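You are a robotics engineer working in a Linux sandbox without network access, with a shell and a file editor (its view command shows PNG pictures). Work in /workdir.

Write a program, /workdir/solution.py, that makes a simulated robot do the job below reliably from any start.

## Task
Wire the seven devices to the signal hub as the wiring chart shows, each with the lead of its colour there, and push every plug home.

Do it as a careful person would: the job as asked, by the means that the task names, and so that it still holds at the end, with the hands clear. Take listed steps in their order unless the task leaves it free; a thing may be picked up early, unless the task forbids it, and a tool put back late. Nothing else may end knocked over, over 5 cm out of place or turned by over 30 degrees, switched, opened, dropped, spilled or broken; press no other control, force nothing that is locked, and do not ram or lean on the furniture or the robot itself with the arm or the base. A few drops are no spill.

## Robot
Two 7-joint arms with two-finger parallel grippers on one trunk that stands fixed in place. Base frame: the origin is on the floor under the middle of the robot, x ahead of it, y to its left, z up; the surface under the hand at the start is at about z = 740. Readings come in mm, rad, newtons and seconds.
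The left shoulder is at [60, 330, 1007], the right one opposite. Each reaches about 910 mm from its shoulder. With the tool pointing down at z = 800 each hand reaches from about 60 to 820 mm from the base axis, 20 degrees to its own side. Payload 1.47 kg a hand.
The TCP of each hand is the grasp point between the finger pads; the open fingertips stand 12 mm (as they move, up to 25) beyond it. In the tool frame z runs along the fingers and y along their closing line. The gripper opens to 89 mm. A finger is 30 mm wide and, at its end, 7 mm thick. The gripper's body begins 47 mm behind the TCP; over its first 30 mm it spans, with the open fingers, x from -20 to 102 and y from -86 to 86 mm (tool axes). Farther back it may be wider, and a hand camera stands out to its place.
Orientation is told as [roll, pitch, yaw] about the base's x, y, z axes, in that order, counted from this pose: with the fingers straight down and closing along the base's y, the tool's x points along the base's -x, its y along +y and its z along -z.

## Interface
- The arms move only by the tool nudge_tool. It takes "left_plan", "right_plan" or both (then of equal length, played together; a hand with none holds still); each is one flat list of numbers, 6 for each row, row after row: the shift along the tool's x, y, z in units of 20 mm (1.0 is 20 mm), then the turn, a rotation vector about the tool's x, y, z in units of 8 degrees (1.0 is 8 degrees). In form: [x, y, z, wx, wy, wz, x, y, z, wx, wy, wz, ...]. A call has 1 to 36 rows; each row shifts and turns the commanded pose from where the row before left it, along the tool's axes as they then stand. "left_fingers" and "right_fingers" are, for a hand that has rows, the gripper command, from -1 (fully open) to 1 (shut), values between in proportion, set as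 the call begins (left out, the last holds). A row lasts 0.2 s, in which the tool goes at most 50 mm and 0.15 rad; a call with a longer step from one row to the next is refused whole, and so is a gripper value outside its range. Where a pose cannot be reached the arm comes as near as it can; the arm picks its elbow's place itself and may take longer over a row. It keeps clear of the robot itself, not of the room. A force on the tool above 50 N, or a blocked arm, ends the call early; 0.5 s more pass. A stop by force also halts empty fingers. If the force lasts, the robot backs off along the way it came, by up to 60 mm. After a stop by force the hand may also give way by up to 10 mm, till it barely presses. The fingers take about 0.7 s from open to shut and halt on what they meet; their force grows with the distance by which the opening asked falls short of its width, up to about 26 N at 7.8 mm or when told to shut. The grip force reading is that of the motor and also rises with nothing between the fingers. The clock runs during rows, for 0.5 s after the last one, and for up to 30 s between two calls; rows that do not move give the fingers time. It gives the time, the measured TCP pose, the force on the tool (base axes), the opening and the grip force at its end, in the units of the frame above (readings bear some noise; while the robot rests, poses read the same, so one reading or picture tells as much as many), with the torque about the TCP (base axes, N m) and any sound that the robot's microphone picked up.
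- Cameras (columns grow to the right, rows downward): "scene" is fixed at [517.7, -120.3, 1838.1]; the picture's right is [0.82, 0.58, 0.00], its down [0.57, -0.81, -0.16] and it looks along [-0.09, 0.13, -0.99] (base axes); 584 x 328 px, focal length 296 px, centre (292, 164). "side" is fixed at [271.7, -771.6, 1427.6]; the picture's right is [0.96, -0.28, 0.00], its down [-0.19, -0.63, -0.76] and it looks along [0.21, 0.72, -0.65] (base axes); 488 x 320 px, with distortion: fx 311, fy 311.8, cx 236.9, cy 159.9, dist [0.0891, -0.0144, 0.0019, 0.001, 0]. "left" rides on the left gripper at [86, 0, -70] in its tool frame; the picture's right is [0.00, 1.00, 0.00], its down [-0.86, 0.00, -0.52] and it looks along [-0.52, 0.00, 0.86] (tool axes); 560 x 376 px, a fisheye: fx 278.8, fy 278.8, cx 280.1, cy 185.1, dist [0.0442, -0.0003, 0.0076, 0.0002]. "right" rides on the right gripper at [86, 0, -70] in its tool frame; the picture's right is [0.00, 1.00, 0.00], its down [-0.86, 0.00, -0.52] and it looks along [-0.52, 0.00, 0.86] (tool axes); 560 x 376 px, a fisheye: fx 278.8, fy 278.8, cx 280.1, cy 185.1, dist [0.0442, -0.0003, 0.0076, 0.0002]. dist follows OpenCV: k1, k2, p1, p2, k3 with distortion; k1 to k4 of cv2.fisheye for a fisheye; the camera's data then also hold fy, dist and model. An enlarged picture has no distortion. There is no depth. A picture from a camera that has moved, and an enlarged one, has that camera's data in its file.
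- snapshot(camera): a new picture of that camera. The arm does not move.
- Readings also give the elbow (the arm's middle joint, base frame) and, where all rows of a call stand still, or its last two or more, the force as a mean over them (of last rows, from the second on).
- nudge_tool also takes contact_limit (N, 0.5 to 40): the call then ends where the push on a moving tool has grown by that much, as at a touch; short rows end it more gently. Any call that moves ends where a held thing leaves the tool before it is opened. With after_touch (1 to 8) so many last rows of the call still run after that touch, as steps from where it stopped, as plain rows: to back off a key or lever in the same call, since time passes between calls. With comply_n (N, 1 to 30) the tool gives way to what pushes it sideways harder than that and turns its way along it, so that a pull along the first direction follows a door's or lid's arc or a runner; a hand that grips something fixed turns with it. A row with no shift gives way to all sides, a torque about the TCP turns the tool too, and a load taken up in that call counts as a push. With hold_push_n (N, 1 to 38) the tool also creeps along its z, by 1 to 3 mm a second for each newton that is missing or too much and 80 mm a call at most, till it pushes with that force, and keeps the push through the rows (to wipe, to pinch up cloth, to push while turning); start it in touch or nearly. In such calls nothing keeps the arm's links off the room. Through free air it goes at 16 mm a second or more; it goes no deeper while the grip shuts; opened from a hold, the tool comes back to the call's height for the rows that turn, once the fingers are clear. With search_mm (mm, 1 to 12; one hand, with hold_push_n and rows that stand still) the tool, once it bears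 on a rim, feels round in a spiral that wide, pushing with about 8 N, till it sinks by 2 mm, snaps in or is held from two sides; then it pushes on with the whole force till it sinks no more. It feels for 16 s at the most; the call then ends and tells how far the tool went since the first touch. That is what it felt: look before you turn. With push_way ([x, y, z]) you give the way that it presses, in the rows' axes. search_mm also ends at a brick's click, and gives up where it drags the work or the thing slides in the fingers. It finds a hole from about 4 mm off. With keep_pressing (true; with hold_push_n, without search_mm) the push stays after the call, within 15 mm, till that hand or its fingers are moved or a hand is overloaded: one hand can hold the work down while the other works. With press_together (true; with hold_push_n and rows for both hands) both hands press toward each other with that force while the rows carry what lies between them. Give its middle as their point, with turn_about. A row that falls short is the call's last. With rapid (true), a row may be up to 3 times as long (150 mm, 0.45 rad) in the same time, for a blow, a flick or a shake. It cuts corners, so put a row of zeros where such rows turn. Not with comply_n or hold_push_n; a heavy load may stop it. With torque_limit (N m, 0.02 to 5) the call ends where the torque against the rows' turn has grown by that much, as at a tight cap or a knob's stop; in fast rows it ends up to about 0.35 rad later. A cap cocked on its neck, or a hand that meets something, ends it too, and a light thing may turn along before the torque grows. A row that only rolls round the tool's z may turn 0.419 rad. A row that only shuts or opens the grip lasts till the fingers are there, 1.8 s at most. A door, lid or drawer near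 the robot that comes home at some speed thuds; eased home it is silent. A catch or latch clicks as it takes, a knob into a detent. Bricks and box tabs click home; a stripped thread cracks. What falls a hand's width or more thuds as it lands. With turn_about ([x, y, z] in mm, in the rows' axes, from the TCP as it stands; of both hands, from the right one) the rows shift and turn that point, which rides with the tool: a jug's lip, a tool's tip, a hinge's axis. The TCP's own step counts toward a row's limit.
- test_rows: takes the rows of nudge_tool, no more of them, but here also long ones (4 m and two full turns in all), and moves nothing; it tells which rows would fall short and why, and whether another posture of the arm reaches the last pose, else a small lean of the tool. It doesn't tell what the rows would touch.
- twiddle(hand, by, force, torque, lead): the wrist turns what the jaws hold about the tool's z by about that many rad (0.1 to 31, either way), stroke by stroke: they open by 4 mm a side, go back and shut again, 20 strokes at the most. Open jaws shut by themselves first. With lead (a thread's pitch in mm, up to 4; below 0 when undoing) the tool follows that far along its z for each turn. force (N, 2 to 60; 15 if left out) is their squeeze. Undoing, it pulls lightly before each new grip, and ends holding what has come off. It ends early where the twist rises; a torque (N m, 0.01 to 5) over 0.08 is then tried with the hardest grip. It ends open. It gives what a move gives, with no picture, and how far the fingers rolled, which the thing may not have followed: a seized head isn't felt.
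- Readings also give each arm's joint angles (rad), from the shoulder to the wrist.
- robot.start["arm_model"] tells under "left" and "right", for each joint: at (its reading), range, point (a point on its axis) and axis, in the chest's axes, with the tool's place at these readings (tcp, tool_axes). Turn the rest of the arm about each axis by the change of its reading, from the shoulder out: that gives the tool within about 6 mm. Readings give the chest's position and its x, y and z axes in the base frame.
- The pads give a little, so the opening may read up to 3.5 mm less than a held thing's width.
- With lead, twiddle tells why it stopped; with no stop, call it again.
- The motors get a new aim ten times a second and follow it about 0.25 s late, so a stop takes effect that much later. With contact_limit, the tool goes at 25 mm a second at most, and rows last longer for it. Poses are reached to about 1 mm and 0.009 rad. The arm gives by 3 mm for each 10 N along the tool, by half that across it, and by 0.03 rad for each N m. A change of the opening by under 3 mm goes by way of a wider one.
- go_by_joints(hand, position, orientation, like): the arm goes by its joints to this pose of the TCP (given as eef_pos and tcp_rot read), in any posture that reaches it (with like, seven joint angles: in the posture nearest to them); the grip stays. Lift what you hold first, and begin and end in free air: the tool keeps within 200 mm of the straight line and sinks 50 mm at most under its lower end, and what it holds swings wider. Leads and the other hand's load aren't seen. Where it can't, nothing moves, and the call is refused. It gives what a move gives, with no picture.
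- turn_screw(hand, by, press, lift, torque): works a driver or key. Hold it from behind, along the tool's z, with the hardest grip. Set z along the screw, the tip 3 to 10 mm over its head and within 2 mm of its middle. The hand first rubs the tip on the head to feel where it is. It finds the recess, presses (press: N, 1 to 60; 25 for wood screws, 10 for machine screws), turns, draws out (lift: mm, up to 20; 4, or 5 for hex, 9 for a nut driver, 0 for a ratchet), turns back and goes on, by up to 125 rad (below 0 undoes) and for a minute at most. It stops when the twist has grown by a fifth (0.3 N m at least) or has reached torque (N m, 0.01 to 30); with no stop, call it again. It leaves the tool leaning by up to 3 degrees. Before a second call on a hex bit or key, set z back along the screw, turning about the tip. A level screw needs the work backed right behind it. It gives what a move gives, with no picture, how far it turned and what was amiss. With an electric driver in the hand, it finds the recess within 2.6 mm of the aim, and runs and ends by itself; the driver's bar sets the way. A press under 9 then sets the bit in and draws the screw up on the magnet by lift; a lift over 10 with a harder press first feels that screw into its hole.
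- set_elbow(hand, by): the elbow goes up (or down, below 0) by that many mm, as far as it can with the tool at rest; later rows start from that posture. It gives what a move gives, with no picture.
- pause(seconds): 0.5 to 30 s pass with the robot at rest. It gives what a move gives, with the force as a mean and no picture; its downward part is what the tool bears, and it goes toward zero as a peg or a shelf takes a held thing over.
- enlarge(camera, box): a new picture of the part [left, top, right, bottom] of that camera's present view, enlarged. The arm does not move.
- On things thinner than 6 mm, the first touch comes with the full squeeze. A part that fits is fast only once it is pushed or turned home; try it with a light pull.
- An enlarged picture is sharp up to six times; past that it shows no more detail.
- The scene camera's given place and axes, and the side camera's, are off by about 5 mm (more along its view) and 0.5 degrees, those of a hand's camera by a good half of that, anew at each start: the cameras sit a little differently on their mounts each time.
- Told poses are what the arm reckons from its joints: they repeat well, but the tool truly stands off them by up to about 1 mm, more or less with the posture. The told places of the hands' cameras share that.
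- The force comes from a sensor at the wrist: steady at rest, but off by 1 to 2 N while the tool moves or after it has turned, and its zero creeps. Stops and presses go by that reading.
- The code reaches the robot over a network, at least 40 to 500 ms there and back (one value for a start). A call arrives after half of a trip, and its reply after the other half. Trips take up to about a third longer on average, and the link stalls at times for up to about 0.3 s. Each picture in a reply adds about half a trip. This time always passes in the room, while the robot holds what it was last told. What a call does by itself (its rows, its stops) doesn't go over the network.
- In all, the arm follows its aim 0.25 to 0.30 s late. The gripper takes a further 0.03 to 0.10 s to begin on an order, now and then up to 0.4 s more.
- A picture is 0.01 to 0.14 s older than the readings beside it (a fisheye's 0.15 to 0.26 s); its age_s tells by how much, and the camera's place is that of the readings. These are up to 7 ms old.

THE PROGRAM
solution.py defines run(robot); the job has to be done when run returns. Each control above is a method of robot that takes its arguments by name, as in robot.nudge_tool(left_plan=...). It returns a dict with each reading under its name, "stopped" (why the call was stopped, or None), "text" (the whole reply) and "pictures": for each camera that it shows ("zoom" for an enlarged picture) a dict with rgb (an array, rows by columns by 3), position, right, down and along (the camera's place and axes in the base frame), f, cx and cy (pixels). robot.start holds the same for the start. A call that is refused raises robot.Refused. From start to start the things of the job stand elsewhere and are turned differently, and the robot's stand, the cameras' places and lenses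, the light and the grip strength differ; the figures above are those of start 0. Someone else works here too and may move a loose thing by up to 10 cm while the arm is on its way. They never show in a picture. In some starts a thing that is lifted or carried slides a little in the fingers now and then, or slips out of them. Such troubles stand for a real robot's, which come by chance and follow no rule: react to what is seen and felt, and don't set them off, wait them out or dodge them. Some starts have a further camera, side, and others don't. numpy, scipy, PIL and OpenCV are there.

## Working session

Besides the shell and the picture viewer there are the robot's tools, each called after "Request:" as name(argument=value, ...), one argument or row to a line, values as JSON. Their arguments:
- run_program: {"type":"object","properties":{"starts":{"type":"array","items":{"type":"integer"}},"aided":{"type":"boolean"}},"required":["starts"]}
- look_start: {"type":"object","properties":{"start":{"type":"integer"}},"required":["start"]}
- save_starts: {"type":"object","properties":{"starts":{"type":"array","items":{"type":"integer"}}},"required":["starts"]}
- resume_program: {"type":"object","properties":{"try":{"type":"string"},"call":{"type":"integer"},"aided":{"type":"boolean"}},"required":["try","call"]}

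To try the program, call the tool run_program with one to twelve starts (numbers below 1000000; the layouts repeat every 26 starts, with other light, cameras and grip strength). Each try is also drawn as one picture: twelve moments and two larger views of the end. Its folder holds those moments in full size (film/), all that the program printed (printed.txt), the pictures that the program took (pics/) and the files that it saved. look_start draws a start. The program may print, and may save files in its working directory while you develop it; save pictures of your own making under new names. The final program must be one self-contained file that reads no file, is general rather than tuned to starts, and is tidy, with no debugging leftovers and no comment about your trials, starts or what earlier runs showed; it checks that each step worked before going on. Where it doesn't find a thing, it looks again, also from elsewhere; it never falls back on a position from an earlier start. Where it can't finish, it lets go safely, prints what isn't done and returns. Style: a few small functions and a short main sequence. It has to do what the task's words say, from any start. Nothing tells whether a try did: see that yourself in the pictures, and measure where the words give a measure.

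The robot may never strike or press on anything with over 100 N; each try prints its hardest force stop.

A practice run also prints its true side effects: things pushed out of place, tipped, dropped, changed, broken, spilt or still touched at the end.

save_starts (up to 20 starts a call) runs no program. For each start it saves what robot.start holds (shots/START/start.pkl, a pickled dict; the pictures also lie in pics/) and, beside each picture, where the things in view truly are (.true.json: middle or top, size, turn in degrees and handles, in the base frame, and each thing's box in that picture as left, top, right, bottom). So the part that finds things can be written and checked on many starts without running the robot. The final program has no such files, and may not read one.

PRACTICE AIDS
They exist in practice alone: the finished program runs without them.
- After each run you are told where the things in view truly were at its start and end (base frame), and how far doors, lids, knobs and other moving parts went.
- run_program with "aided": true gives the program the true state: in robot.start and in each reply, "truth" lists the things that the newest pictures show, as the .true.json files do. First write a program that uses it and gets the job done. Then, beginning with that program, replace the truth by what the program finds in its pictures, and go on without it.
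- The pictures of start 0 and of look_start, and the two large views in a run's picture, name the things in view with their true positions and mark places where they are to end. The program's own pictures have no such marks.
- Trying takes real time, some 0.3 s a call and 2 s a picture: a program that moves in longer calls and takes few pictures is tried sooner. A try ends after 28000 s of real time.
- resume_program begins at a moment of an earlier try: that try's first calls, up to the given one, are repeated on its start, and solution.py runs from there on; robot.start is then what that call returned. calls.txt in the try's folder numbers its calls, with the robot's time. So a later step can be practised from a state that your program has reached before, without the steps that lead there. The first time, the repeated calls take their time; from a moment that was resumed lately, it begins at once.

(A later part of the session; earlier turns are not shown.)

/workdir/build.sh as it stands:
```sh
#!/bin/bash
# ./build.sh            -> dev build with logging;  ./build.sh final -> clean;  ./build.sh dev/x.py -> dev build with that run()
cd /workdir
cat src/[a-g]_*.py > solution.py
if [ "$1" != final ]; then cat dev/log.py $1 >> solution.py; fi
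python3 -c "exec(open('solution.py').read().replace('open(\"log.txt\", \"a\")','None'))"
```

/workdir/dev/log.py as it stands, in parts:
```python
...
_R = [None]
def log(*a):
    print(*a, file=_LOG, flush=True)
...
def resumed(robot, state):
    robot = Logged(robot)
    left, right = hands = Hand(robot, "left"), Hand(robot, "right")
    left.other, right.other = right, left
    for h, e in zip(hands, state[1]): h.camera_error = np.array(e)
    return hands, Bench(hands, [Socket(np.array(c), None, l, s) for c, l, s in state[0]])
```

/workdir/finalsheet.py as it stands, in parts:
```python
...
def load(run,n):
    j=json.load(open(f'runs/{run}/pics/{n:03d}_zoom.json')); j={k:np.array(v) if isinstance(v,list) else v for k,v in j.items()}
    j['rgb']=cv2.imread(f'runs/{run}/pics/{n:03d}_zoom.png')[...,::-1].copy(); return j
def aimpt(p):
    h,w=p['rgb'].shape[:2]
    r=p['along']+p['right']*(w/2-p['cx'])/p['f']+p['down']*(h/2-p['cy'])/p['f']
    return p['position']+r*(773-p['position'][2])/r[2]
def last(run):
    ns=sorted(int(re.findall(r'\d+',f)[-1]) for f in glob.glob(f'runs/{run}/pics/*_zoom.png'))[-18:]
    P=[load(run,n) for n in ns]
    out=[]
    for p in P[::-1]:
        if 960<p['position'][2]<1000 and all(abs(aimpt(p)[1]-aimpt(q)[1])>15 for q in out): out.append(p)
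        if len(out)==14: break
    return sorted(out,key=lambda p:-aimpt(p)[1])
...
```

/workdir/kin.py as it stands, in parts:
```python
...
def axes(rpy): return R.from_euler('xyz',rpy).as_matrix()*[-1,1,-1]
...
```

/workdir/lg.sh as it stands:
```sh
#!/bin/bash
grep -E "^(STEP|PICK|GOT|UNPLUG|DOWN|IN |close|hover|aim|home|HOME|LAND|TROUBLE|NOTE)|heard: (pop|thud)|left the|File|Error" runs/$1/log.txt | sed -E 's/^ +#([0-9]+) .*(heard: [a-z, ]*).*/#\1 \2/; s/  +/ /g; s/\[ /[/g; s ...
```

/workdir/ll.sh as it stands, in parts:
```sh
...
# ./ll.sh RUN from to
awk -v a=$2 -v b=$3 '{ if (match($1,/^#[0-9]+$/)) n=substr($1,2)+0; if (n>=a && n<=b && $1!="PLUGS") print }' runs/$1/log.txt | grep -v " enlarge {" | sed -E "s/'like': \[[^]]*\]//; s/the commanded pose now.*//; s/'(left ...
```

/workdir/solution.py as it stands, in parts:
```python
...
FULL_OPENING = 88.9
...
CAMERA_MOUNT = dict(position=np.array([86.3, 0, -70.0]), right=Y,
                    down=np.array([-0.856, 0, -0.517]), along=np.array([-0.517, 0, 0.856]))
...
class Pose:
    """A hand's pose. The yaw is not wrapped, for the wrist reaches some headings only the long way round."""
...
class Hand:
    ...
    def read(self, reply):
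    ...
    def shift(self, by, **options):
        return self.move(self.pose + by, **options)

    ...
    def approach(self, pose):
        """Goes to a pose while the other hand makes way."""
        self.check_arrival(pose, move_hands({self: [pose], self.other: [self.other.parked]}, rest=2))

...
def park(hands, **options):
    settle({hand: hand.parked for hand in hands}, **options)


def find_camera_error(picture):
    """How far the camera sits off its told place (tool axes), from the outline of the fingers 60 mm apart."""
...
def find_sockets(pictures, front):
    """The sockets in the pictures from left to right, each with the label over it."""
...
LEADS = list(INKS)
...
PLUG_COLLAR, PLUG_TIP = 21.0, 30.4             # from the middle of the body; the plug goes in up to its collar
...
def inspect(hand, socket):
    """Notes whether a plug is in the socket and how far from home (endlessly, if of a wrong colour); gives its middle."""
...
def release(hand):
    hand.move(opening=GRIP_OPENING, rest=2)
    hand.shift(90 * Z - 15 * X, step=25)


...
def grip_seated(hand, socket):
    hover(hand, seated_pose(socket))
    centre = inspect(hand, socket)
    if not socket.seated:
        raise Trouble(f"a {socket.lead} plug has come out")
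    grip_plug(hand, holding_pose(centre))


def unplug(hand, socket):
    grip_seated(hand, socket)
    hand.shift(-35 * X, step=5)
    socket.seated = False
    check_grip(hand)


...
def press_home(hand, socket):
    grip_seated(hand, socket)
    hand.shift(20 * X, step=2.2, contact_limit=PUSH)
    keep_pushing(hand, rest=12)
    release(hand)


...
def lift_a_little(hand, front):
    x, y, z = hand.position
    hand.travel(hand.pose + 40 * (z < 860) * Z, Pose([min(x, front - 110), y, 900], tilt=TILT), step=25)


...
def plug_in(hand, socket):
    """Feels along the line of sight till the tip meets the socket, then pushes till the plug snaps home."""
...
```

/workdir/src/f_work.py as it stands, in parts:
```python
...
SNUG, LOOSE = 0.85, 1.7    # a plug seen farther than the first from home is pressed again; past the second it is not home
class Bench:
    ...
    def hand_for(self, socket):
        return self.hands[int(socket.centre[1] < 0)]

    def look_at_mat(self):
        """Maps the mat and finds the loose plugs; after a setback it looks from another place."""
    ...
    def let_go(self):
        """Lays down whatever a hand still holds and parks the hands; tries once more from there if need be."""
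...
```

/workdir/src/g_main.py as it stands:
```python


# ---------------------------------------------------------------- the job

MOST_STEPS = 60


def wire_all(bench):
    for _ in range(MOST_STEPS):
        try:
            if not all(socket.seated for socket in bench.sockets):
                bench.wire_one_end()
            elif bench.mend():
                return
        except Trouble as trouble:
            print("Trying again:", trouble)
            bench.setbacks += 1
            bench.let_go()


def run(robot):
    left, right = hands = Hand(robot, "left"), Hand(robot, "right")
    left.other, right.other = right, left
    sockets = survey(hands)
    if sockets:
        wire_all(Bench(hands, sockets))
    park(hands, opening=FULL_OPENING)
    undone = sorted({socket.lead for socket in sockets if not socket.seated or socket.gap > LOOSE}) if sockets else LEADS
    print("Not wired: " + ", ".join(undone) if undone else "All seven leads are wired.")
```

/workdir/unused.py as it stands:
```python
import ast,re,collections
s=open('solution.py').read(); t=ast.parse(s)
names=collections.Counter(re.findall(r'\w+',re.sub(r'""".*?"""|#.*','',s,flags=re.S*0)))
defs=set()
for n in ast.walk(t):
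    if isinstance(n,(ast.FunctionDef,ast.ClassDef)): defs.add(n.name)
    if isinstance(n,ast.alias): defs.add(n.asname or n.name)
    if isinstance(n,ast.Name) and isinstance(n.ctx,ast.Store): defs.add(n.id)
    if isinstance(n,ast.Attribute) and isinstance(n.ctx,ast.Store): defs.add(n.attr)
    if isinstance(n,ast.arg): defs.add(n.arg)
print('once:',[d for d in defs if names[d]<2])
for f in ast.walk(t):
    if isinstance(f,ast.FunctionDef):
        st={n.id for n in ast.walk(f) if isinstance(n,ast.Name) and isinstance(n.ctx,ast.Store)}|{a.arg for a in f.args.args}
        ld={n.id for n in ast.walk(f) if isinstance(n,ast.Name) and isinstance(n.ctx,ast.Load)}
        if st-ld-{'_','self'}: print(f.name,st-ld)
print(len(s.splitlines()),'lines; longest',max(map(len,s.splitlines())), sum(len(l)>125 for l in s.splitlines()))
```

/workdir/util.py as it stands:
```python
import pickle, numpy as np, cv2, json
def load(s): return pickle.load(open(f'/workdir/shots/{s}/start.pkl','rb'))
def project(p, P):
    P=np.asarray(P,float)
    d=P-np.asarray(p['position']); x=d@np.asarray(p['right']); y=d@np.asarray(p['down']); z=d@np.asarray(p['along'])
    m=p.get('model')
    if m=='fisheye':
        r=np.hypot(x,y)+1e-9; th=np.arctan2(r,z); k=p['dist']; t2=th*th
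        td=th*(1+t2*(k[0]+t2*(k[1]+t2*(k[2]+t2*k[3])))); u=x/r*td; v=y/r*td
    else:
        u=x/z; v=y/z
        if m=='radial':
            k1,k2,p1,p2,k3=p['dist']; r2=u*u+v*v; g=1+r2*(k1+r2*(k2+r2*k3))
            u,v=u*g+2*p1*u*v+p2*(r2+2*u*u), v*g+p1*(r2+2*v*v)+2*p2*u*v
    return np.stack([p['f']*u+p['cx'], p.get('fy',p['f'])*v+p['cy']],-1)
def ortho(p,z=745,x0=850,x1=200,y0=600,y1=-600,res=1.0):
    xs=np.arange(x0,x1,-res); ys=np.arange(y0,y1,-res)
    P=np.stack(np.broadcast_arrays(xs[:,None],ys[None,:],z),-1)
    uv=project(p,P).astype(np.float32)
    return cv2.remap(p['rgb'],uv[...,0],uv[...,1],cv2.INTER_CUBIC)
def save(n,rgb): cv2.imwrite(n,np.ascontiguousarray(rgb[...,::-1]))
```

```bash
cd /workdir; md5sum solution.py old/final_028.py; python3 - <<'EOF'
from finalsheet import *
run='028_start54'
ns=sorted(int(re.findall(r'\d+',f)[-1]) for f in glob.glob(f'runs/{run}/pics/*_zoom.png'))[:24]
for n in ns:
    p=load(run,n); print(n,p['position'],aimpt(p).round(0),p['rgb'].shape)
EOF
```

```text
79b251669a28748f2990cc00850a2c47  solution.py
79b251669a28748f2990cc00850a2c47  old/final_028.py
7 [ 316.1  207.7 1056.5] [687. 209. 773.] (560, 560, 3)
8 [ 313.6 -210.3 1056.4] [ 680. -211.  773.] (560, 560, 3)
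10 [420.7 249.8 919.5] [592. 249. 773.] (560, 560, 3)
11 [ 419.6 -250.5  919.6] [ 593. -251.  773.] (560, 560, 3)
14 [531.3 361.1 903.4] [742. 361. 773.] (560, 560, 3)
15 [529.9 -23.3 903. ] [738. -24. 773.] (560, 560, 3)
17 [532.2 166.5 902.7] [744. 166. 773.] (560, 560, 3)
18 [ 531.  -218.8  901.9] [ 741. -220.  773.] (560, 560, 3)
21 [ 502.6   76.1 1100.1] [2066.   74.  773.] (560, 560, 3)
22 [ 502.6   76.1 1100.1] [1200.  205.  773.] (560, 560, 3)
28 [ 314.8  234.4 1056.3] [683. 236. 773.] (560, 560, 3)
29 [ 313.5 -185.7 1055.4] [ 677. -185.  773.] (560, 560, 3)
32 [419.9 274.6 920.1] [592. 274. 773.] (560, 560, 3)
33 [ 417.5 -275.9  919.7] [ 589. -277.  773.] (560, 560, 3)
35 [529.8 384.5 903.2] [741. 385. 773.] (560, 560, 3)
36 [5.289e+02 6.000e-01 9.029e+02] [739.   1. 773.] (560, 560, 3)
39 [530.5 189.3 902.3] [742. 189. 773.] (560, 560, 3)
40 [ 529.7 -193.9  902.3] [ 740. -195.  773.] (560, 560, 3)
43 [ 503.4  126.4 1101.2] [2041. -197.  773.] (560, 560, 3)
44 [ 503.4  126.4 1101.2] [1216.  132.  773.] (560, 560, 3)
49 [ 446.6  302.9 1140.1] [517. 134. 773.] (560, 560, 3)
50 [ 446.7  302.9 1140.1] [517. 470. 773.] (560, 560, 3)
51 [ 445.5 -166.5 1139.8] [ 513. -334.  773.] (560, 560, 3)
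52 [ 445.5 -166.5 1139.8] [514.   1. 773.] (560, 560, 3)
```

```bash
cd /workdir; cat > mkstate.py <<'EOF'
"""Rebuilds the survey's state from a clean run's pictures and writes a dev header for resumed probes."""
import sys,zlib,base64
from finalsheet import *
import solution as S
from scipy.spatial.transform import Rotation
run=sys.argv[1]; cal=list(map(int,sys.argv[2].split(','))); row=list(map(int,sys.argv[3].split(',')))
errs=[S.find_camera_error(load(run,n))[0] for n in cal]
M=np.array([S.CAMERA_MOUNT[k] for k in ('right','down','along')])
pics=[]
for k,n in enumerate(row):
    p=load(run,n); axes=np.array([p[q] for q in ('right','down','along')]).T@M
    p['position']=p['position']+axes@errs[k%2]; pics.append(p)
front=load(run,cal[0])['position'][0]+86.3+230
sockets=S.find_sockets(pics,front)
x,_,z=np.mean([p['position'] for p in pics],0); h=np.median([s.centre[2] for s in sockets])
sockets=S.find_sockets(pics,x+(front-x)*(z-773)/(z-h))
leads='orange yellow blue yellow orange black blue red grey white black red white grey'.split()
print(errs,[s.centre.round(1).tolist() for s in sockets])
labs=base64.b64encode(zlib.compress(np.array([s.label for s in sockets]).astype(np.uint8).tobytes(),9))
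open('dev/state.txt','w').write(f"\nSTATE={([(s.centre.tolist(),l,True) for s,l in zip(sockets,leads)],[e.tolist() for e in errs])}\nimport base64,zlib\nLABS=np.frombuffer(zlib.decompress(base64.b64decode({labs})),np.uint8).reshape((14,52,184)).astype(float)\n")
EOF
python3 mkstate.py 028_start54 32,33 35,36,39,40
cat > dev/droop_body.py <<'EOF'
def tell(robot, hand, socket, what):
    hand.approach(Pose([socket.centre[0] - 60, socket.centre[1], 900], tilt=0.3))
    inspect(hand, socket)
    r = robot.enlarge(camera=hand.name, box=[200, 40, 360, 200])
    log("NOTE", what, round(socket.gap, 2), [{k: v for k, v in t.items() if k != "box"} for t in r.get("truth", []) if t["name"] == socket.lead + " plug"])
def run(robot):
    hands, b = resumed(robot, STATE)
    for s, l in zip(b.sockets, LABS): s.label = l
    hand = hands[0]; s = b.sockets[0]
    try:
        tell(robot, hand, s, "before")
        press_home(hand, s); tell(robot, hand, s, "pressed")
        grip_seated(hand, s)
        hand.heard.clear()
        for k in range(1, 14):
            hand.shift(-0.7 * X, rest=3)
            if hand.heard["pop"]: break
        for k in range(1, 30):
            hand.shift(0.7 * X, rest=3)
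            if _R[0].last["left_ft_force"][0] < -22: break
        release(hand); tell(robot, hand, s, "slow")
        unplug(hand, s); lift_a_little(hand, b.front); plug_in(hand, s); tell(robot, hand, s, "replugged")
    except Exception:
        log(traceback.format_exc())
EOF
cat dev/state.txt dev/droop_body.py > dev/droop.py; ./build.sh dev/droop.py
```

```text
[array([-2.92962321,  2.15457225,  5.60172217]), array([ 3.80018035,  1.69586937, -2.18326345])] [[732.6, 425.7, 773.5], [732.6, 355.7, 774.0], [732.6, 285.0, 773.0], [732.6, 217.0, 773.5], [732.6, 179.0, 773.5], [732.6, 141.0, 773.5], [732.6, 103.0, 773.5], [732.6, 67.3, 772.0], [732.6, 28.8, 772.0], [732.6, -9.2, 772.0], [732.6, -77.7, 772.0], [732.6, -147.2, 772.5], [732.6, -217.2, 772.0], [732.6, -287.7, 772.5]]
```

Request:
resume_program(
  try="028_start54",
  call=370,
  aided=true,
)

```text
start 54: the program ran to its end; ended at 798 s after 78 calls; force stops 0; side effects: none; picture: runs/029_start54/film.png
truly, at the start (base frame, mm): white lead middle [540.0, 362.0, 745.0]; white plug middle [652.0, 445.0, 747.0], turned -68.0 degrees; white plug middle [676.0, 397.0, 747.0], turned -66.0 degrees; orange lead middle [528.0, 347.0, 744.0]; orange plug middle [666.0, 324.0, 748.0], turned -109.0 degrees; orange plug middle [647.0, 274.0, 747.0], turned -108.0 degrees; black lead middle [534.0, 188.0, 743.0]; black plug middle [667.0, 232.0, 747.0], turned -83.0 degrees; black plug middle [673.0, 178.0, 747.0], turned -83.0 degrees; yellow lead middle [529.0, 86.0, 743.0]; yellow plug middle [669.0, 83.0, 747.0], turned -102.0 degrees; yellow plug middle [657.0, 30.0, 747.0], turned -102.0 degrees; grey lead middle [502.0, -59.0, 744.0]; grey plug middle [638.0, -27.0,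 747.0], turned -82.0 degrees; grey plug middle [639.0, -81.0, 747.0], turned -95.0 degrees; blue lead middle [462.0, -114.0, 744.0]
truly, at the end (base frame, mm): white lead middle [586.0, -113.0, 756.0]; white plug middle [714.0, -9.0, 774.0], turned -90.0 degrees; white plug middle [714.0, -217.0, 774.0], turned -90.0 degrees; orange lead middle [593.0, 298.0, 754.0]; orange plug middle [714.0, 427.0, 774.0], turned -94.0 degrees; orange plug middle [714.0, 181.0, 774.0], turned -90.0 degrees; black lead middle [588.0, 29.0, 754.0]; black plug middle [714.0, 143.0, 774.0], turned -90.0 degrees; black plug middle [714.0, -77.0, 774.0], turned -90.0 degrees; yellow lead middle [590.0, 299.0, 766.0]; yellow plug middle [714.0, 219.0, 774.0], turned -90.0 degrees; yellow plug middle [714.0, 357.0, 774.0], turned 112.0 degrees; grey lead middle [606.0, -131.0, 757.0]; grey plug middle [714.0, -287.0, 774.0], turned 90.0 degrees; grey plug middle [714.0, 29.0, 774.0], turned 91.0 degrees; blue lead middle [593.0, 197.0, 766.0]
```

```bash
cd /workdir; cp old/final_028.py solution.py; grep -v " enlarge {" runs/029_start54/log.txt | sed -E "s/J\[[^]]*\]//; s/the commanded pose now.*//; s/'(left|right)_fingers'/f/g" | cut -c1-330
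```

```text
   #1 t693 l rows11 {} at [671.8, 424.9, 899.8] [0.0, -0.298, 0.005] F[0.1, 0.2, 0.2] op26.1   
   #1 t693 r rows11 {} at [400.2, -449.5, 1100.7] [0.003, 0.002, -0.002] F[0.1, -0.2, 0.1] op26.1   
HOME orange 426.0 0.52 1.8
NOTE before 1.77 [{'name': 'orange plug', 'centre': [713.0, 427.0, 772.0], 'size': [15.0, 15.0, 52.0], 'yaw': -97.0, 'tilt': 94, 'foot_top_z': [760.0, 785.0]}, {'name': 'orange plug', 'centre': [714.0, 181.0, 774.0], 'size': [15.0, 15.0, 52.0], 'yaw': -90.0, 'tilt': 90, 'foot_top_z': [766.0, 782.0]}]
NOTE press l orange 426.0
   #3 t696 l rows3 {} at [691.2, 426.4, 868.2] [-0.002, -0.169, -0.003] F[-0.2, 0.4, 0.1] op26.1   
   #3 t696 r rows3 {} at [399.6, -450.1, 1099.8] [-0.004, -0.003, -0.002] F[-0.2, -0.4, 0.0] op26.1   
HOME orange 426.0 0.5 1.9
   #5 t698 l rows3 {} at [703.7, 426.3, 820.7] [0.002, -0.171, 0.002] F[0.2, 0.3, -0.3] op26.1   
   #6 t700 l rows9 {'contact_limit': 4} at [704.0, 427.5, 795.5] [0.002, -0.173, 0.002] F[0.1, 0.0, 0.1] op26.1   
   #7 t701 l rows2 {f: 1.0} at [703.9, 426.6, 796.5] [0.002, -0.173, 0.0] F[-0.2, -1.4, 1.6] op16.8   
   #8 t703 l rows10 {'contact_limit': 19.0} at [704.8, 426.8, 795.7] [0.0, -0.159, -0.003] F[-1.1, -0.6, 1.3] op16.4  stopped in row 5 (left hand): the force on the tool changed by as much as was asked; 
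   #9 t706 l rows12 {'hold_push_n': 17.0} at [705.1, 426.8, 795.7] [-0.002, -0.151, -0.005] F[-16.9, -0.4, 4.5] op16.4   
   #10 t708 l rows2 {f: 0.42} at [705.0, 426.7, 794.9] [-0.002, -0.15, -0.005] F[-0.2, -0.1, -0.2] op26.5   
   #11 t709 l rows4 {} at [694.3, 427.2, 885.1] [0.0, -0.169, -0.005] F[0.1, 0.1, -0.1] op26.5   
   #12 t710 l rows3 {} at [672.7, 425.0, 900.4] [0.0, -0.302, 0.003] F[0.5, 0.1, 0.0] op26.5   
   #12 t710 r rows3 {} at [400.5, -449.2, 1099.8] [-0.004, -0.002, -0.003] F[-0.1, -0.2, -0.1] op26.1   
HOME orange 426.0 0.53 1.4
NOTE pressed 1.38 [{'name': 'orange plug', 'centre': [713.0, 427.0, 772.0], 'size': [15.0, 15.0, 52.0], 'yaw': -99.0, 'tilt': 94, 'foot_top_z': [761.0, 784.0]}, {'name': 'orange plug', 'centre': [714.0, 181.0, 774.0], 'size': [15.0, 15.0, 52.0], 'yaw': -90.0, 'tilt': 90, 'foot_top_z': [766.0, 782.0]}]
   #14 t712 l rows3 {} at [691.1, 426.0, 867.3] [-0.003, -0.169, 0.0] F[-0.1, -0.3, 0.1] op26.5   
   #14 t712 r rows3 {} at [399.8, -450.6, 1100.2] [0.003, 0.002, 0.007] F[0.1, -0.3, 0.1] op26.1   
HOME orange 426.0 0.5 1.4
   #16 t714 l rows3 {} at [704.8, 426.3, 821.0] [0.003, -0.167, -0.002] F[0.0, 0.1, 0.1] op26.5   
   #17 t717 l rows9 {'contact_limit': 4} at [704.2, 425.9, 795.2] [-0.002, -0.171, 0.0] F[0.1, 0.2, -0.1] op26.5   
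   #18 t718 l rows2 {f: 1.0} at [703.9, 425.9, 795.3] [-0.002, -0.171, 0.0] F[-1.1, 1.2, 0.2] op17.2   
   #19 t719 l rows4 {} at [703.8, 425.9, 795.5] [0.0, -0.175, 0.0] F[2.2, 1.5, 0.2] op17.2   
   #20 t721 l rows4 {} at [703.6, 425.8, 796.0] [0.0, -0.176, 0.0] F[4.4, 2.1, -0.1] op17.2   
   #21 t722 l rows4 {} at [703.6, 425.8, 796.1] [0.0, -0.176, 0.0] F[4.4, 2.1, -0.2] op17.2   
   #22 t724 l rows4 {} at [703.3, 425.7, 796.5] [0.0, -0.182, 0.0] F[7.3, 2.0, -0.1] op16.8   
   #23 t725 l rows4 {} at [703.3, 425.5, 797.0] [0.0, -0.182, 0.0] F[7.7, 2.2, -0.1] op16.8   
   #24 t726 l rows4 {} at [702.8, 425.7, 797.3] [-0.002, -0.183, 0.0] F[8.2, 1.6, 0.0] op16.8   
   #25 t728 l rows4 {} at [701.7, 425.7, 797.0] [-0.002, -0.185, 0.0] F[8.4, 1.4, -0.1] op16.8   
   #26 t729 l rows4 {} at [701.6, 425.7, 797.0] [-0.002, -0.185, 0.0] F[8.3, 1.4, 0.1] op16.8   
   #27 t731 l rows4 {} at [700.7, 425.8, 797.3] [-0.002, -0.185, 0.0] F[8.7, 1.2, -0.1] op16.8   
   #28 t732 l rows4 {} at [700.6, 425.8, 797.3] [-0.002, -0.185, 0.0] F[8.5, 1.3, 0.0] op16.8   
   #29 t734 l rows4 {} at [697.8, 425.3, 796.9] [0.001, -0.18, 0.004] F[2.9, 1.6, 1.4] op16.4   
   #30 t735 l rows4 {} at [695.7, 425.5, 796.9] [0.002, -0.177, 0.002] F[0.6, 1.3, 2.3] op16.4   ['heard: pop']
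   #31 t736 l rows4 {} at [695.7, 425.5, 796.9] [0.002, -0.177, 0.002] F[0.6, 1.2, 2.4] op16.4   
   #32 t738 l rows4 {} at [696.2, 425.3, 797.1] [0.002, -0.173, 0.002] F[-2.3, 1.2, 3.1] op16.4   
   #33 t739 l rows4 {} at [696.2, 425.3, 797.1] [0.002, -0.173, 0.002] F[-2.2, 1.2, 3.0] op16.4   
   #34 t741 l rows4 {} at [696.6, 425.3, 797.1] [0.002, -0.173, 0.002] F[-2.9, 1.2, 3.2] op16.4   
   #35 t742 l rows4 {} at [696.9, 425.3, 796.9] [0.002, -0.171, 0.002] F[-3.3, 1.4, 3.4] op16.4   
   #36 t743 l rows4 {} at [697.8, 425.4, 797.1] [0.002, -0.171, 0.002] F[-4.1, 1.5, 3.5] op16.4   
   #37 t745 l rows4 {} at [698.3, 425.4, 797.1] [0.002, -0.171, 0.0] F[-5.1, 1.2, 3.6] op16.4   
   #38 t746 l rows4 {} at [698.9, 425.4, 797.0] [0.003, -0.169, 0.002] F[-6.8, 2.1, 4.1] op16.4   
   #39 t748 l rows4 {} at [699.1, 425.4, 797.0] [0.003, -0.167, 0.002] F[-7.7, 2.3, 4.3] op16.4   
   #40 t749 l rows4 {} at [699.8, 425.4, 796.8] [0.002, -0.166, 0.002] F[-9.2, 1.9, 4.7] op16.4   
   #41 t750 l rows4 {} at [699.9, 425.4, 796.8] [0.002, -0.166, 0.002] F[-9.0, 1.8, 4.6] op16.4   
   #42 t752 l rows4 {} at [700.1, 425.5, 796.7] [0.002, -0.166, 0.002] F[-10.0, 1.7, 4.8] op16.4   
   #43 t753 l rows4 {} at [700.3, 425.6, 796.9] [0.004, -0.164, 0.002] F[-11.4, 2.3, 5.2] op16.4   
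   #44 t755 l rows4 {} at [702.3, 425.8, 796.7] [0.002, -0.166, 0.002] F[-9.5, 1.5, 5.0] op16.4   
   #45 t756 l rows4 {} at [702.5, 425.8, 796.7] [0.002, -0.166, 0.002] F[-8.8, 1.6, 4.8] op16.4   
   #46 t758 l rows4 {} at [703.4, 425.9, 796.8] [0.004, -0.166, 0.002] F[-9.8, 1.9, 4.9] op16.4   ['heard: snap']
   #47 t759 l rows4 {} at [704.1, 425.8, 796.9] [0.004, -0.164, 0.002] F[-10.4, 2.1, 5.3] op16.4   
   #48 t760 l rows4 {} at [704.2, 425.8, 797.0] [0.004, -0.162, 0.002] F[-12.2, 2.2, 5.9] op16.4   
   #49 t762 l rows4 {} at [704.3, 425.8, 797.1] [0.004, -0.159, 0.002] F[-14.9, 1.8, 6.6] op16.4   
   #50 t763 l rows4 {} at [704.3, 425.9, 797.0] [0.004, -0.159, 0.002] F[-14.9, 1.8, 6.6] op16.4   
   #51 t765 l rows4 {} at [704.5, 425.9, 797.2] [0.004, -0.155, 0.002] F[-19.4, 1.9, 7.8] op16.4   
   #52 t766 l rows4 {} at [704.5, 425.9, 797.2] [0.004, -0.155, 0.002] F[-19.3, 1.9, 7.7] op16.4   
   #53 t768 l rows4 {} at [704.9, 425.8, 797.1] [0.005, -0.15, 0.002] F[-22.9, 2.3, 8.5] op16.0   
   #54 t770 l rows2 {f: 0.42} at [704.8, 425.7, 797.1] [0.005, -0.15, 0.0] F[0.0, -0.1, 0.0] op26.1   
   #55 t771 l rows4 {} at [694.9, 426.3, 885.8] [-0.004, -0.171, 0.002] F[-0.2, 0.4, -0.1] op26.1   
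   #56 t772 l rows3 {} at [672.5, 425.0, 899.6] [0.004, -0.3, 0.0] F[0.3, 0.0, 0.0] op26.1   
   #56 t772 r rows3 {} at [400.0, -449.7, 1100.4] [0.003, 0.002, -0.002] F[0.1, -0.2, 0.1] op26.1   
HOME orange 426.0 0.52 1.0
NOTE slow 1.0 [{'name': 'orange plug', 'centre': [714.0, 427.0, 773.0], 'size': [15.0, 15.0, 52.0], 'yaw': -98.0, 'tilt': 93, 'foot_top_z': [762.0, 784.0]}, {'name': 'orange plug', 'centre': [714.0, 181.0, 774.0], 'size': [15.0, 15.0, 52.0], 'yaw': -90.0, 'tilt': 90, 'foot_top_z': [766.0, 782.0]}]
UNPLUG l orange 426.0
   #58 t774 l rows3 {} at [691.7, 425.3, 868.3] [0.001, -0.169, 0.0] F[0.2, -0.1, 0.2] op26.1   
   #58 t774 r rows3 {} at [400.4, -450.3, 1099.5] [-0.004, -0.003, -0.002] F[0.1, 0.0, 0.2] op26.1   
HOME orange 426.0 0.52 0.9
   #60 t776 l rows3 {} at [705.2, 425.6, 821.2] [0.003, -0.169, 0.0] F[0.1, -0.1, 0.1] op26.1   
   #61 t779 l rows9 {'contact_limit': 4} at [704.4, 425.5, 795.2] [-0.005, -0.174, 0.001] F[0.0, 0.1, 0.0] op26.1   
   #62 t780 l rows2 {f: 1.0} at [704.2, 426.1, 795.5] [-0.003, -0.172, 0.003] F[-2.2, 1.2, 0.5] op16.8   
   #63 t782 l rows7 {} at [670.6, 425.4, 796.3] [-0.005, -0.174, 0.001] F[0.0, -0.2, -0.1] op16.4   ['heard: pop']
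   #64 t784 l rows6 {} at [621.9, 426.2, 899.4] [-0.002, -0.166, 0.004] F[-0.1, 0.2, -0.2] op16.4   
   #65 t784 l rows1 {} at [636.8, 425.7, 894.8] [0.003, -0.173, -0.007] F[-0.1, 0.2, -0.2] op16.4   
   #66 t786 l rows7 {} at [666.9, 424.6, 792.7] [0.003, -0.171, 0.0] F[0.0, -0.1, -0.3] op16.4   
aim [ 2.  -0.7 -2.8] [1.  3.3] 0.62
   #68 t789 l rows5 {} at [687.8, 426.8, 803.1] [0.0, -0.113, 0.0] F[-0.6, 0.0, -0.4] op16.4   
   #69 t791 l rows12 {'contact_limit': 3} at [697.6, 426.4, 797.9] [0.0, -0.115, 0.0] F[0.7, -0.2, 0.1] op16.0  stopped in row 9 (left hand): the force on the tool changed by as much as was asked; 
   #70 t793 l rows10 {'contact_limit': 19.0} at [706.5, 427.1, 797.3] [0.0, -0.103, -0.004] F[-0.2, -0.3, -0.8] op16.0  stopped in row 9 (left hand): the force on the tool changed by as much as was asked; 
   #71 t795 l rows2 {f: 0.42} at [706.4, 427.0, 797.3] [0.005, -0.11, 0.004] F[-0.2, -0.1, 0.1] op25.7   
   #72 t796 l rows4 {} at [690.8, 427.4, 887.2] [0.005, -0.112, 0.003] F[-0.1, -0.2, 0.1] op25.7   
IN 426.0
   #73 t798 l rows4 {} at [673.1, 425.1, 900.0] [-0.003, -0.302, 0.002] F[0.6, 0.1, 0.0] op25.7   
   #73 t798 r rows4 {} at [399.5, -450.2, 1099.9] [-0.004, -0.003, -0.002] F[0.1, 0.1, 0.0] op26.1   
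fine orange 426.0 0.54 0.5
NOTE replugged 0.48 [{'name': 'orange plug', 'centre': [714.0, 427.0, 774.0], 'size': [15.0, 15.0, 52.0], 'yaw': -94.0, 'tilt': 91, 'foot_top_z': [765.0, 783.0]}, {'name': 'orange plug', 'centre': [714.0, 181.0, 774.0], 'size': [15.0, 15.0, 52.0], 'yaw': -90.0, 'tilt': 90, 'foot_top_z': [766.0, 782.0]}]
```

```bash
cd /workdir; cat > gaps.py <<'EOF'
"""The program's own gap reading for each final inspection picture of clean runs."""
import sys
from finalsheet import *
import solution as S
from multiprocessing import Pool
M=np.array([S.CAMERA_MOUNT[k] for k in ('right','down','along')])
leads='orange yellow blue yellow orange black blue red grey white black red white grey'.split()
def axes(p): return np.array([p[q] for q in ('right','down','along')]).T@M
def one(run):
    ns=sorted(int(re.findall(r'\d+',f)[-1]) for f in glob.glob(f'runs/{run}/pics/*_zoom.png'))
    P=[load(run,n) for n in ns[:42]]
    k=max(i for i in range(len(P)-6) if abs(P[i]['position'][2]-920)<4 and abs(P[i+1]['position'][2]-920)<4 and abs(P[i+2]['position'][2]-903)<4)
    errs=[S.find_camera_error(p)[0] for p in P[k:k+2]]
    pics=[{**p,'position':p['position']+axes(p)@errs[j%2]} for j,p in enumerate(P[k+2:k+6])]
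    front=P[k]['position'][0]+86.3+230
    so=S.find_sockets(pics,front)
    x,_,z=np.mean([p['position'] for p in pics],0); h=np.median([s.centre[2] for s in so])
    so=S.find_sockets(pics,x+(front-x)*(z-773)/(z-h))
    mid=(so[0].centre[1]+so[-1].centre[1])/2
    out=[]
    for s,l,p in zip(so,leads,last(run)):
        s.lead=l; q={**p,'position':p['position']+axes(p)@errs[int(p['position'][1]<mid)]}
        class H: look=staticmethod(lambda *a:q)
        S.inspect(H,s); out.append(s.gap)
    tail=[load(run,n)['position'][2] for n in ns[-40:]]
    return np.array(out), sum(915<z<930 for z in tail)
if __name__=='__main__':
    cv2.setNumThreads(1); np.set_printoptions(suppress=True,precision=2,linewidth=200)
    runs=[r.split('/')[-1] for a in sys.argv[1:] for r in sorted(glob.glob(f'runs/{a}'))]
    R=Pool(4).map(one,runs)
    for r,(g,n) in zip(runs,R): print(r,g,'regrips',n)
    A=np.concatenate([g for g,n in R]); print(np.percentile(A,[0,5,50,95,99,100]))
EOF
OMP_NUM_THREADS=1 python3 gaps.py '028*'; grep -hE "^(HOME|NOTE press|UNPLUG)" runs/02[5-7]*/log.txt | head -40; grep -n "def mend" -A16 src/f_work.py src/g_main.py | head -30; grep -n "SNUG\|LOOSE" src/*.py dev/log.py | cut -c1-200
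```

```text
028_start52 [ 0.23  0.45 -0.24 -0.12  0.31 -0.07 -0.44 -0.07  0.36 -0.12 -0.08  1.11  0.53  0.45] regrips 0
028_start53 [-0.    0.39 -0.09  0.12 -0.29 -0.03 -0.24 -0.02 -0.09 -0.41 -0.53  0.66  0.44  0.22] regrips 2
028_start54 [ 1.33  0.59 -0.35  0.13  0.1  -0.19 -0.25 -0.29  0.06 -0.25 -0.23  0.42  0.83  0.24] regrips 1
028_start55 [ 0.22  0.33  0.08 -0.02 -0.04  0.26  0.08 -0.19  0.21 -0.16  0.18  0.61  0.41  0.38] regrips 2
028_start56 [ 0.15  0.51 -0.09 -0.16  0.74 -0.12 -0.4  -0.39  0.18 -0.06  0.43  0.6   0.65  0.45] regrips 1
028_start57 [ 0.42  0.55 -0.16 -0.08 -0.05 -0.53 -0.23 -0.46  0.07 -0.11  0.18  0.89  0.4   0.35] regrips 0
028_start58 [-0.08  0.85 -0.2  -0.02 -0.05 -0.11 -0.34  0.05  0.14  0.02  0.09  0.67  0.1   0.06] regrips 1
028_start59 [ 0.05  0.61  0.83  0.02  0.11 -0.02 -0.23 -0.06 -0.2  -0.47 -0.27  0.68  0.35  0.23] regrips 0
028_start60 [ 0.28  0.12 -0.1  -0.02 -0.12 -0.06 -0.32 -0.43  0.06  0.    0.1   0.82  0.66  0.56] regrips 1
028_start61 [-0.02  0.61 -0.32 -0.21  0.05 -0.26 -0.3  -0.26 -0.14 -0.26 -0.14  0.69  0.37  0.35] regrips 0
028_start62 [-0.85  0.18 -0.28 -0.15 -0.07 -0.23 -0.34 -0.19  0.02 -0.1  -0.2   0.4   0.47  0.24] regrips 0
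028_start63 [ 0.03  0.62 -0.36 -0.    0.03  0.02  0.45  0.33  0.25 -0.04 -0.34  0.58  0.11  0.01] regrips 0
[-0.85 -0.4   0.02  0.69  0.96  1.33]
HOME red -32.0 0.51 3.6
NOTE press r red -32.0
HOME red -32.0 0.5 3.5
HOME red -32.0 0.48 5.4
NOTE pressed 5.37 []
UNPLUG r grey -22.0
HOME yellow 307.0 0.12 1.8
HOME blue 237.0 0.15 inf
HOME red 16.0 0.14 inf
HOME white -59.0 0.1 inf
HOME black -127.0 0.08 inf
HOME yellow 170.0 0.14 inf
HOME black 93.0 0.13 1.7
HOME blue 55.0 0.12 inf
HOME red 16.0 0.19 inf
HOME red -198.0 0.12 inf
HOME white -267.0 0.08 inf
HOME grey -337.0 0.11 inf
UNPLUG l yellow 70.0
HOME yellow 207.0 0.1 1.8
HOME blue 137.0 0.14 inf
HOME red -82.0 0.11 inf
HOME grey -120.0 0.13 inf
HOME black -226.0 0.09 inf
HOME black -6.0 0.11 2.0
HOME blue -45.0 0.12 inf
HOME red -82.0 0.13 inf
HOME red -296.0 0.1 inf
HOME grey -436.0 0.1 inf
UNPLUG r red -82.0
HOME blue 137.0 0.13 inf
HOME grey -120.0 0.11 inf
HOME black -226.0 0.08 inf
HOME black -6.0 0.11 1.7
HOME blue -45.0 0.12 inf
HOME red -296.0 0.11 inf
HOME grey -436.0 0.1 inf
HOME blue -45.0 0.54 1.0
NOTE press r blue -45.0
HOME blue -45.0 0.52 1.0
src/f_work.py:344:    def mend(self):
src/f_work.py-345-        """Looks at every socket and sees to the plugs that are not home; tells whether nothing was left to do."""
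src/f_work.py-346-        self.inspect_all()
src/f_work.py-347-        faulty = [socket for socket in self.sockets
src/f_work.py-348-                  if socket.seated and socket.repairs < 3 and socket.gap > (LOOSE if socket.repairs else SNUG)]
src/f_work.py-349-        for socket in faulty:
src/f_work.py-350-            socket.repairs += 1
src/f_work.py-351-            if socket.repairs == 1 and socket.gap < PLUG_TIP - PLUG_COLLAR:
src/f_work.py-352-                press_home(self.hand_for(socket), socket)
src/f_work.py-353-            else:
src/f_work.py-354-                unplug(self.hand_for(socket), socket)
src/f_work.py-355-                self.let_go()
src/f_work.py-356-        return not faulty and all(socket.seated for socket in self.sockets)
src/f_work.py:155:SNUG, LOOSE = 0.85, 1.7    # a plug seen farther than the first from home is pressed again; past the second it is not home
src/f_work.py:348:                  if socket.seated and socket.repairs < 3 and socket.gap > (LOOSE if socket.repairs else SNUG)]
src/g_main.py:28:    undone = sorted({socket.lead for socket in sockets if not socket.seated or socket.gap > LOOSE}) if sockets else LEADS
dev/log.py:67:_hook(_G, "inspect", None, lambda r, h, s: log("HOME" if not s.seated or s.gap > SNUG else "fine", s.lead, s.centre[1].round(), round(_last[1], 2), round(s.gap, 1)))
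```

```bash
cd /workdir; python3 - <<'EOF'
p='src/f_work.py'; s=open(p).read()
old=s[s.index("SNUG, LOOSE = "):].split("\n")[0]
s=s.replace(old,"GAP_LIMITS = 0.85, 1.15, 1.7       # how far from home a plug may seem after no repair, after one, and after more")
old=s[s.index("        faulty = [socket for socket in self.sockets\n"):s.index("        return not faulty")]
new='''        faulty = [socket for socket in self.sockets
                  if socket.seated and socket.repairs < len(GAP_LIMITS) and socket.gap > GAP_LIMITS[socket.repairs]]
        for socket in faulty:
            hand = self.hand_for(socket)
            socket.repairs += 1
            if socket.gap > PLUG_TIP - PLUG_COLLAR:
                unplug(hand, socket)
                self.let_go()
            elif socket.repairs == 1:
                press_home(hand, socket)
            else:
                unplug(hand, socket)
                plug_in(hand, socket)
'''
s=s.replace(old,new); open(p,'w').write(s)
p='src/g_main.py'; s=open(p).read()
old=s[s.index("    undone = sorted("):]
new='''    wired = [socket.lead for socket in sockets if socket.seated and socket.gap <= GAP_LIMITS[-1]]
    undone = [lead for lead in LEADS if wired.count(lead) < 2]
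    print("Not wired: " + ", ".join(undone) if undone else "All seven leads are wired.")
'''
s=s.replace(old,new); open(p,'w').write(s)
p='dev/log.py'; s=open(p).read(); open(p,'w').write(s.replace("s.gap > SNUG","s.gap > GAP_LIMITS[0]"))
EOF
cat > dev/droop_body.py <<'EOF'
def run(robot):
    hands, b = resumed(robot, STATE)
    for s, l in zip(b.sockets, LABS): s.label = l
    try:
        b.look_at_mat(); wire_all(b); park(hands, opening=FULL_OPENING)
    except Exception:
        log(traceback.format_exc())
EOF
cat dev/state.txt dev/droop_body.py > dev/droop.py; ./build.sh final; diff old/final_028.py solution.py; python3 unused.py; ./build.sh dev/droop.py
```

```text
854c854
< SNUG, LOOSE = 0.85, 1.7    # a plug seen farther than the first from home is pressed again; past the second it is not home
---
> GAP_LIMITS = 0.85, 1.15, 1.7       # how far from home a plug may seem after no repair, after one, and after more
1047c1047
<                   if socket.seated and socket.repairs < 3 and socket.gap > (LOOSE if socket.repairs else SNUG)]
---
>                   if socket.seated and socket.repairs < len(GAP_LIMITS) and socket.gap > GAP_LIMITS[socket.repairs]]
1048a1049
>             hand = self.hand_for(socket)
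1050,1053c1051,1052
<             if socket.repairs == 1 and socket.gap < PLUG_TIP - PLUG_COLLAR:
<                 press_home(self.hand_for(socket), socket)
<             else:
<                 unplug(self.hand_for(socket), socket)
---
>             if socket.gap > PLUG_TIP - PLUG_COLLAR:
>                 unplug(hand, socket)
1054a1054,1058
>             elif socket.repairs == 1:
>                 press_home(hand, socket)
>             else:
>                 unplug(hand, socket)
>                 plug_in(hand, socket)
1083c1087,1088
<     undone = sorted({socket.lead for socket in sockets if not socket.seated or socket.gap > LOOSE}) if sockets else LEADS
---
>     wired = [socket.lead for socket in sockets if socket.seated and socket.gap <= GAP_LIMITS[-1]]
>     undone = [lead for lead in LEADS if wired.count(lead) < 2]
once: ['__sub__', 'run', '__add__', '__post_init__']
1089 lines; longest 125 0
```

Request:
resume_program(
  try="028_start54",
  call=370,
)

```text
start 54: the program ran to its end; ended at 817 s after 93 calls; force stops 0; side effects: none; picture: runs/030_start54/film.png
truly, at the start (base frame, mm): white lead middle [540.0, 362.0, 745.0]; white plug middle [652.0, 445.0, 747.0], turned -68.0 degrees; white plug middle [676.0, 397.0, 747.0], turned -66.0 degrees; orange lead middle [528.0, 347.0, 744.0]; orange plug middle [666.0, 324.0, 748.0], turned -109.0 degrees; orange plug middle [647.0, 274.0, 747.0], turned -108.0 degrees; black lead middle [534.0, 188.0, 743.0]; black plug middle [667.0, 232.0, 747.0], turned -83.0 degrees; black plug middle [673.0, 178.0, 747.0], turned -83.0 degrees; yellow lead middle [529.0, 86.0, 743.0]; yellow plug middle [669.0, 83.0, 747.0], turned -102.0 degrees; yellow plug middle [657.0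, 30.0, 747.0], turned -102.0 degrees; grey lead middle [502.0, -59.0, 744.0]; grey plug middle [638.0, -27.0, 747.0], turned -82.0 degrees; grey plug middle [639.0, -81.0, 747.0], turned -95.0 degrees; blue lead middle [462.0, -114.0, 744.0]
truly, at the end (base frame, mm): white lead middle [586.0, -113.0, 756.0]; white plug middle [714.0, -9.0, 774.0], turned -90.0 degrees; white plug middle [714.0, -217.0, 774.0], turned -90.0 degrees; orange lead middle [593.0, 298.0, 754.0]; orange plug middle [714.0, 427.0, 774.0], turned -93.0 degrees; orange plug middle [714.0, 181.0, 774.0], turned -90.0 degrees; black lead middle [588.0, 29.0, 754.0]; black plug middle [714.0, 143.0, 774.0], turned -90.0 degrees; black plug middle [714.0, -77.0, 774.0], turned -90.0 degrees; yellow lead middle [590.0, 299.0, 766.0]; yellow plug middle [714.0, 219.0, 774.0], turned -90.0 degrees; yellow plug middle [714.0, 357.0, 774.0], turned 112.0 degrees; grey lead middle [606.0, -130.0, 757.0]; grey plug middle [714.0, -287.0, 774.0], turned 90.0 degrees; grey plug middle [714.0, 29.0, 774.0], turned 91.0 degrees; blue lead middle [593.0, 197.0, 766.0]
```

```bash
cd /workdir; grep -E "^(STEP|HOME|NOTE|UNPLUG|IN |TROUBLE|aim|fine orange)|heard" runs/030_start54/log.txt | sed -E 's/^ +#([0-9]+) .*(heard: [a-z, ]*).*/#\1 \2/' | cut -c1-120; ./build.sh final; md5sum solution.py; grep -c "dev hooks" solution.py; cp solution.py old/final_031.py; cp -r src old/src_031
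```

```text
STEP 0 call 7
HOME orange 426.0 0.54 1.8
fine orange 179.0 0.55 -0.0
NOTE press l orange 426.0
HOME orange 426.0 0.51 1.9
STEP 1 call 33
HOME orange 426.0 0.55 1.3
fine orange 179.0 0.55 0.0
HOME white -217.0 0.51 0.9
UNPLUG l orange 426.0
HOME orange 426.0 0.51 1.4
#56 heard: pop
aim [ 1.2 -0.2 -4.9] [0.6 2.5] 0.57
#62 heard: snap
IN 426.0
NOTE press r white -217.0
STEP 2 call 73
fine orange 426.0 0.57 0.6
fine orange 179.0 0.55 0.1
HOME white -217.0 0.51 0.9
f84b75a7c87e4308ade12373ceb60e94  solution.py
0
```

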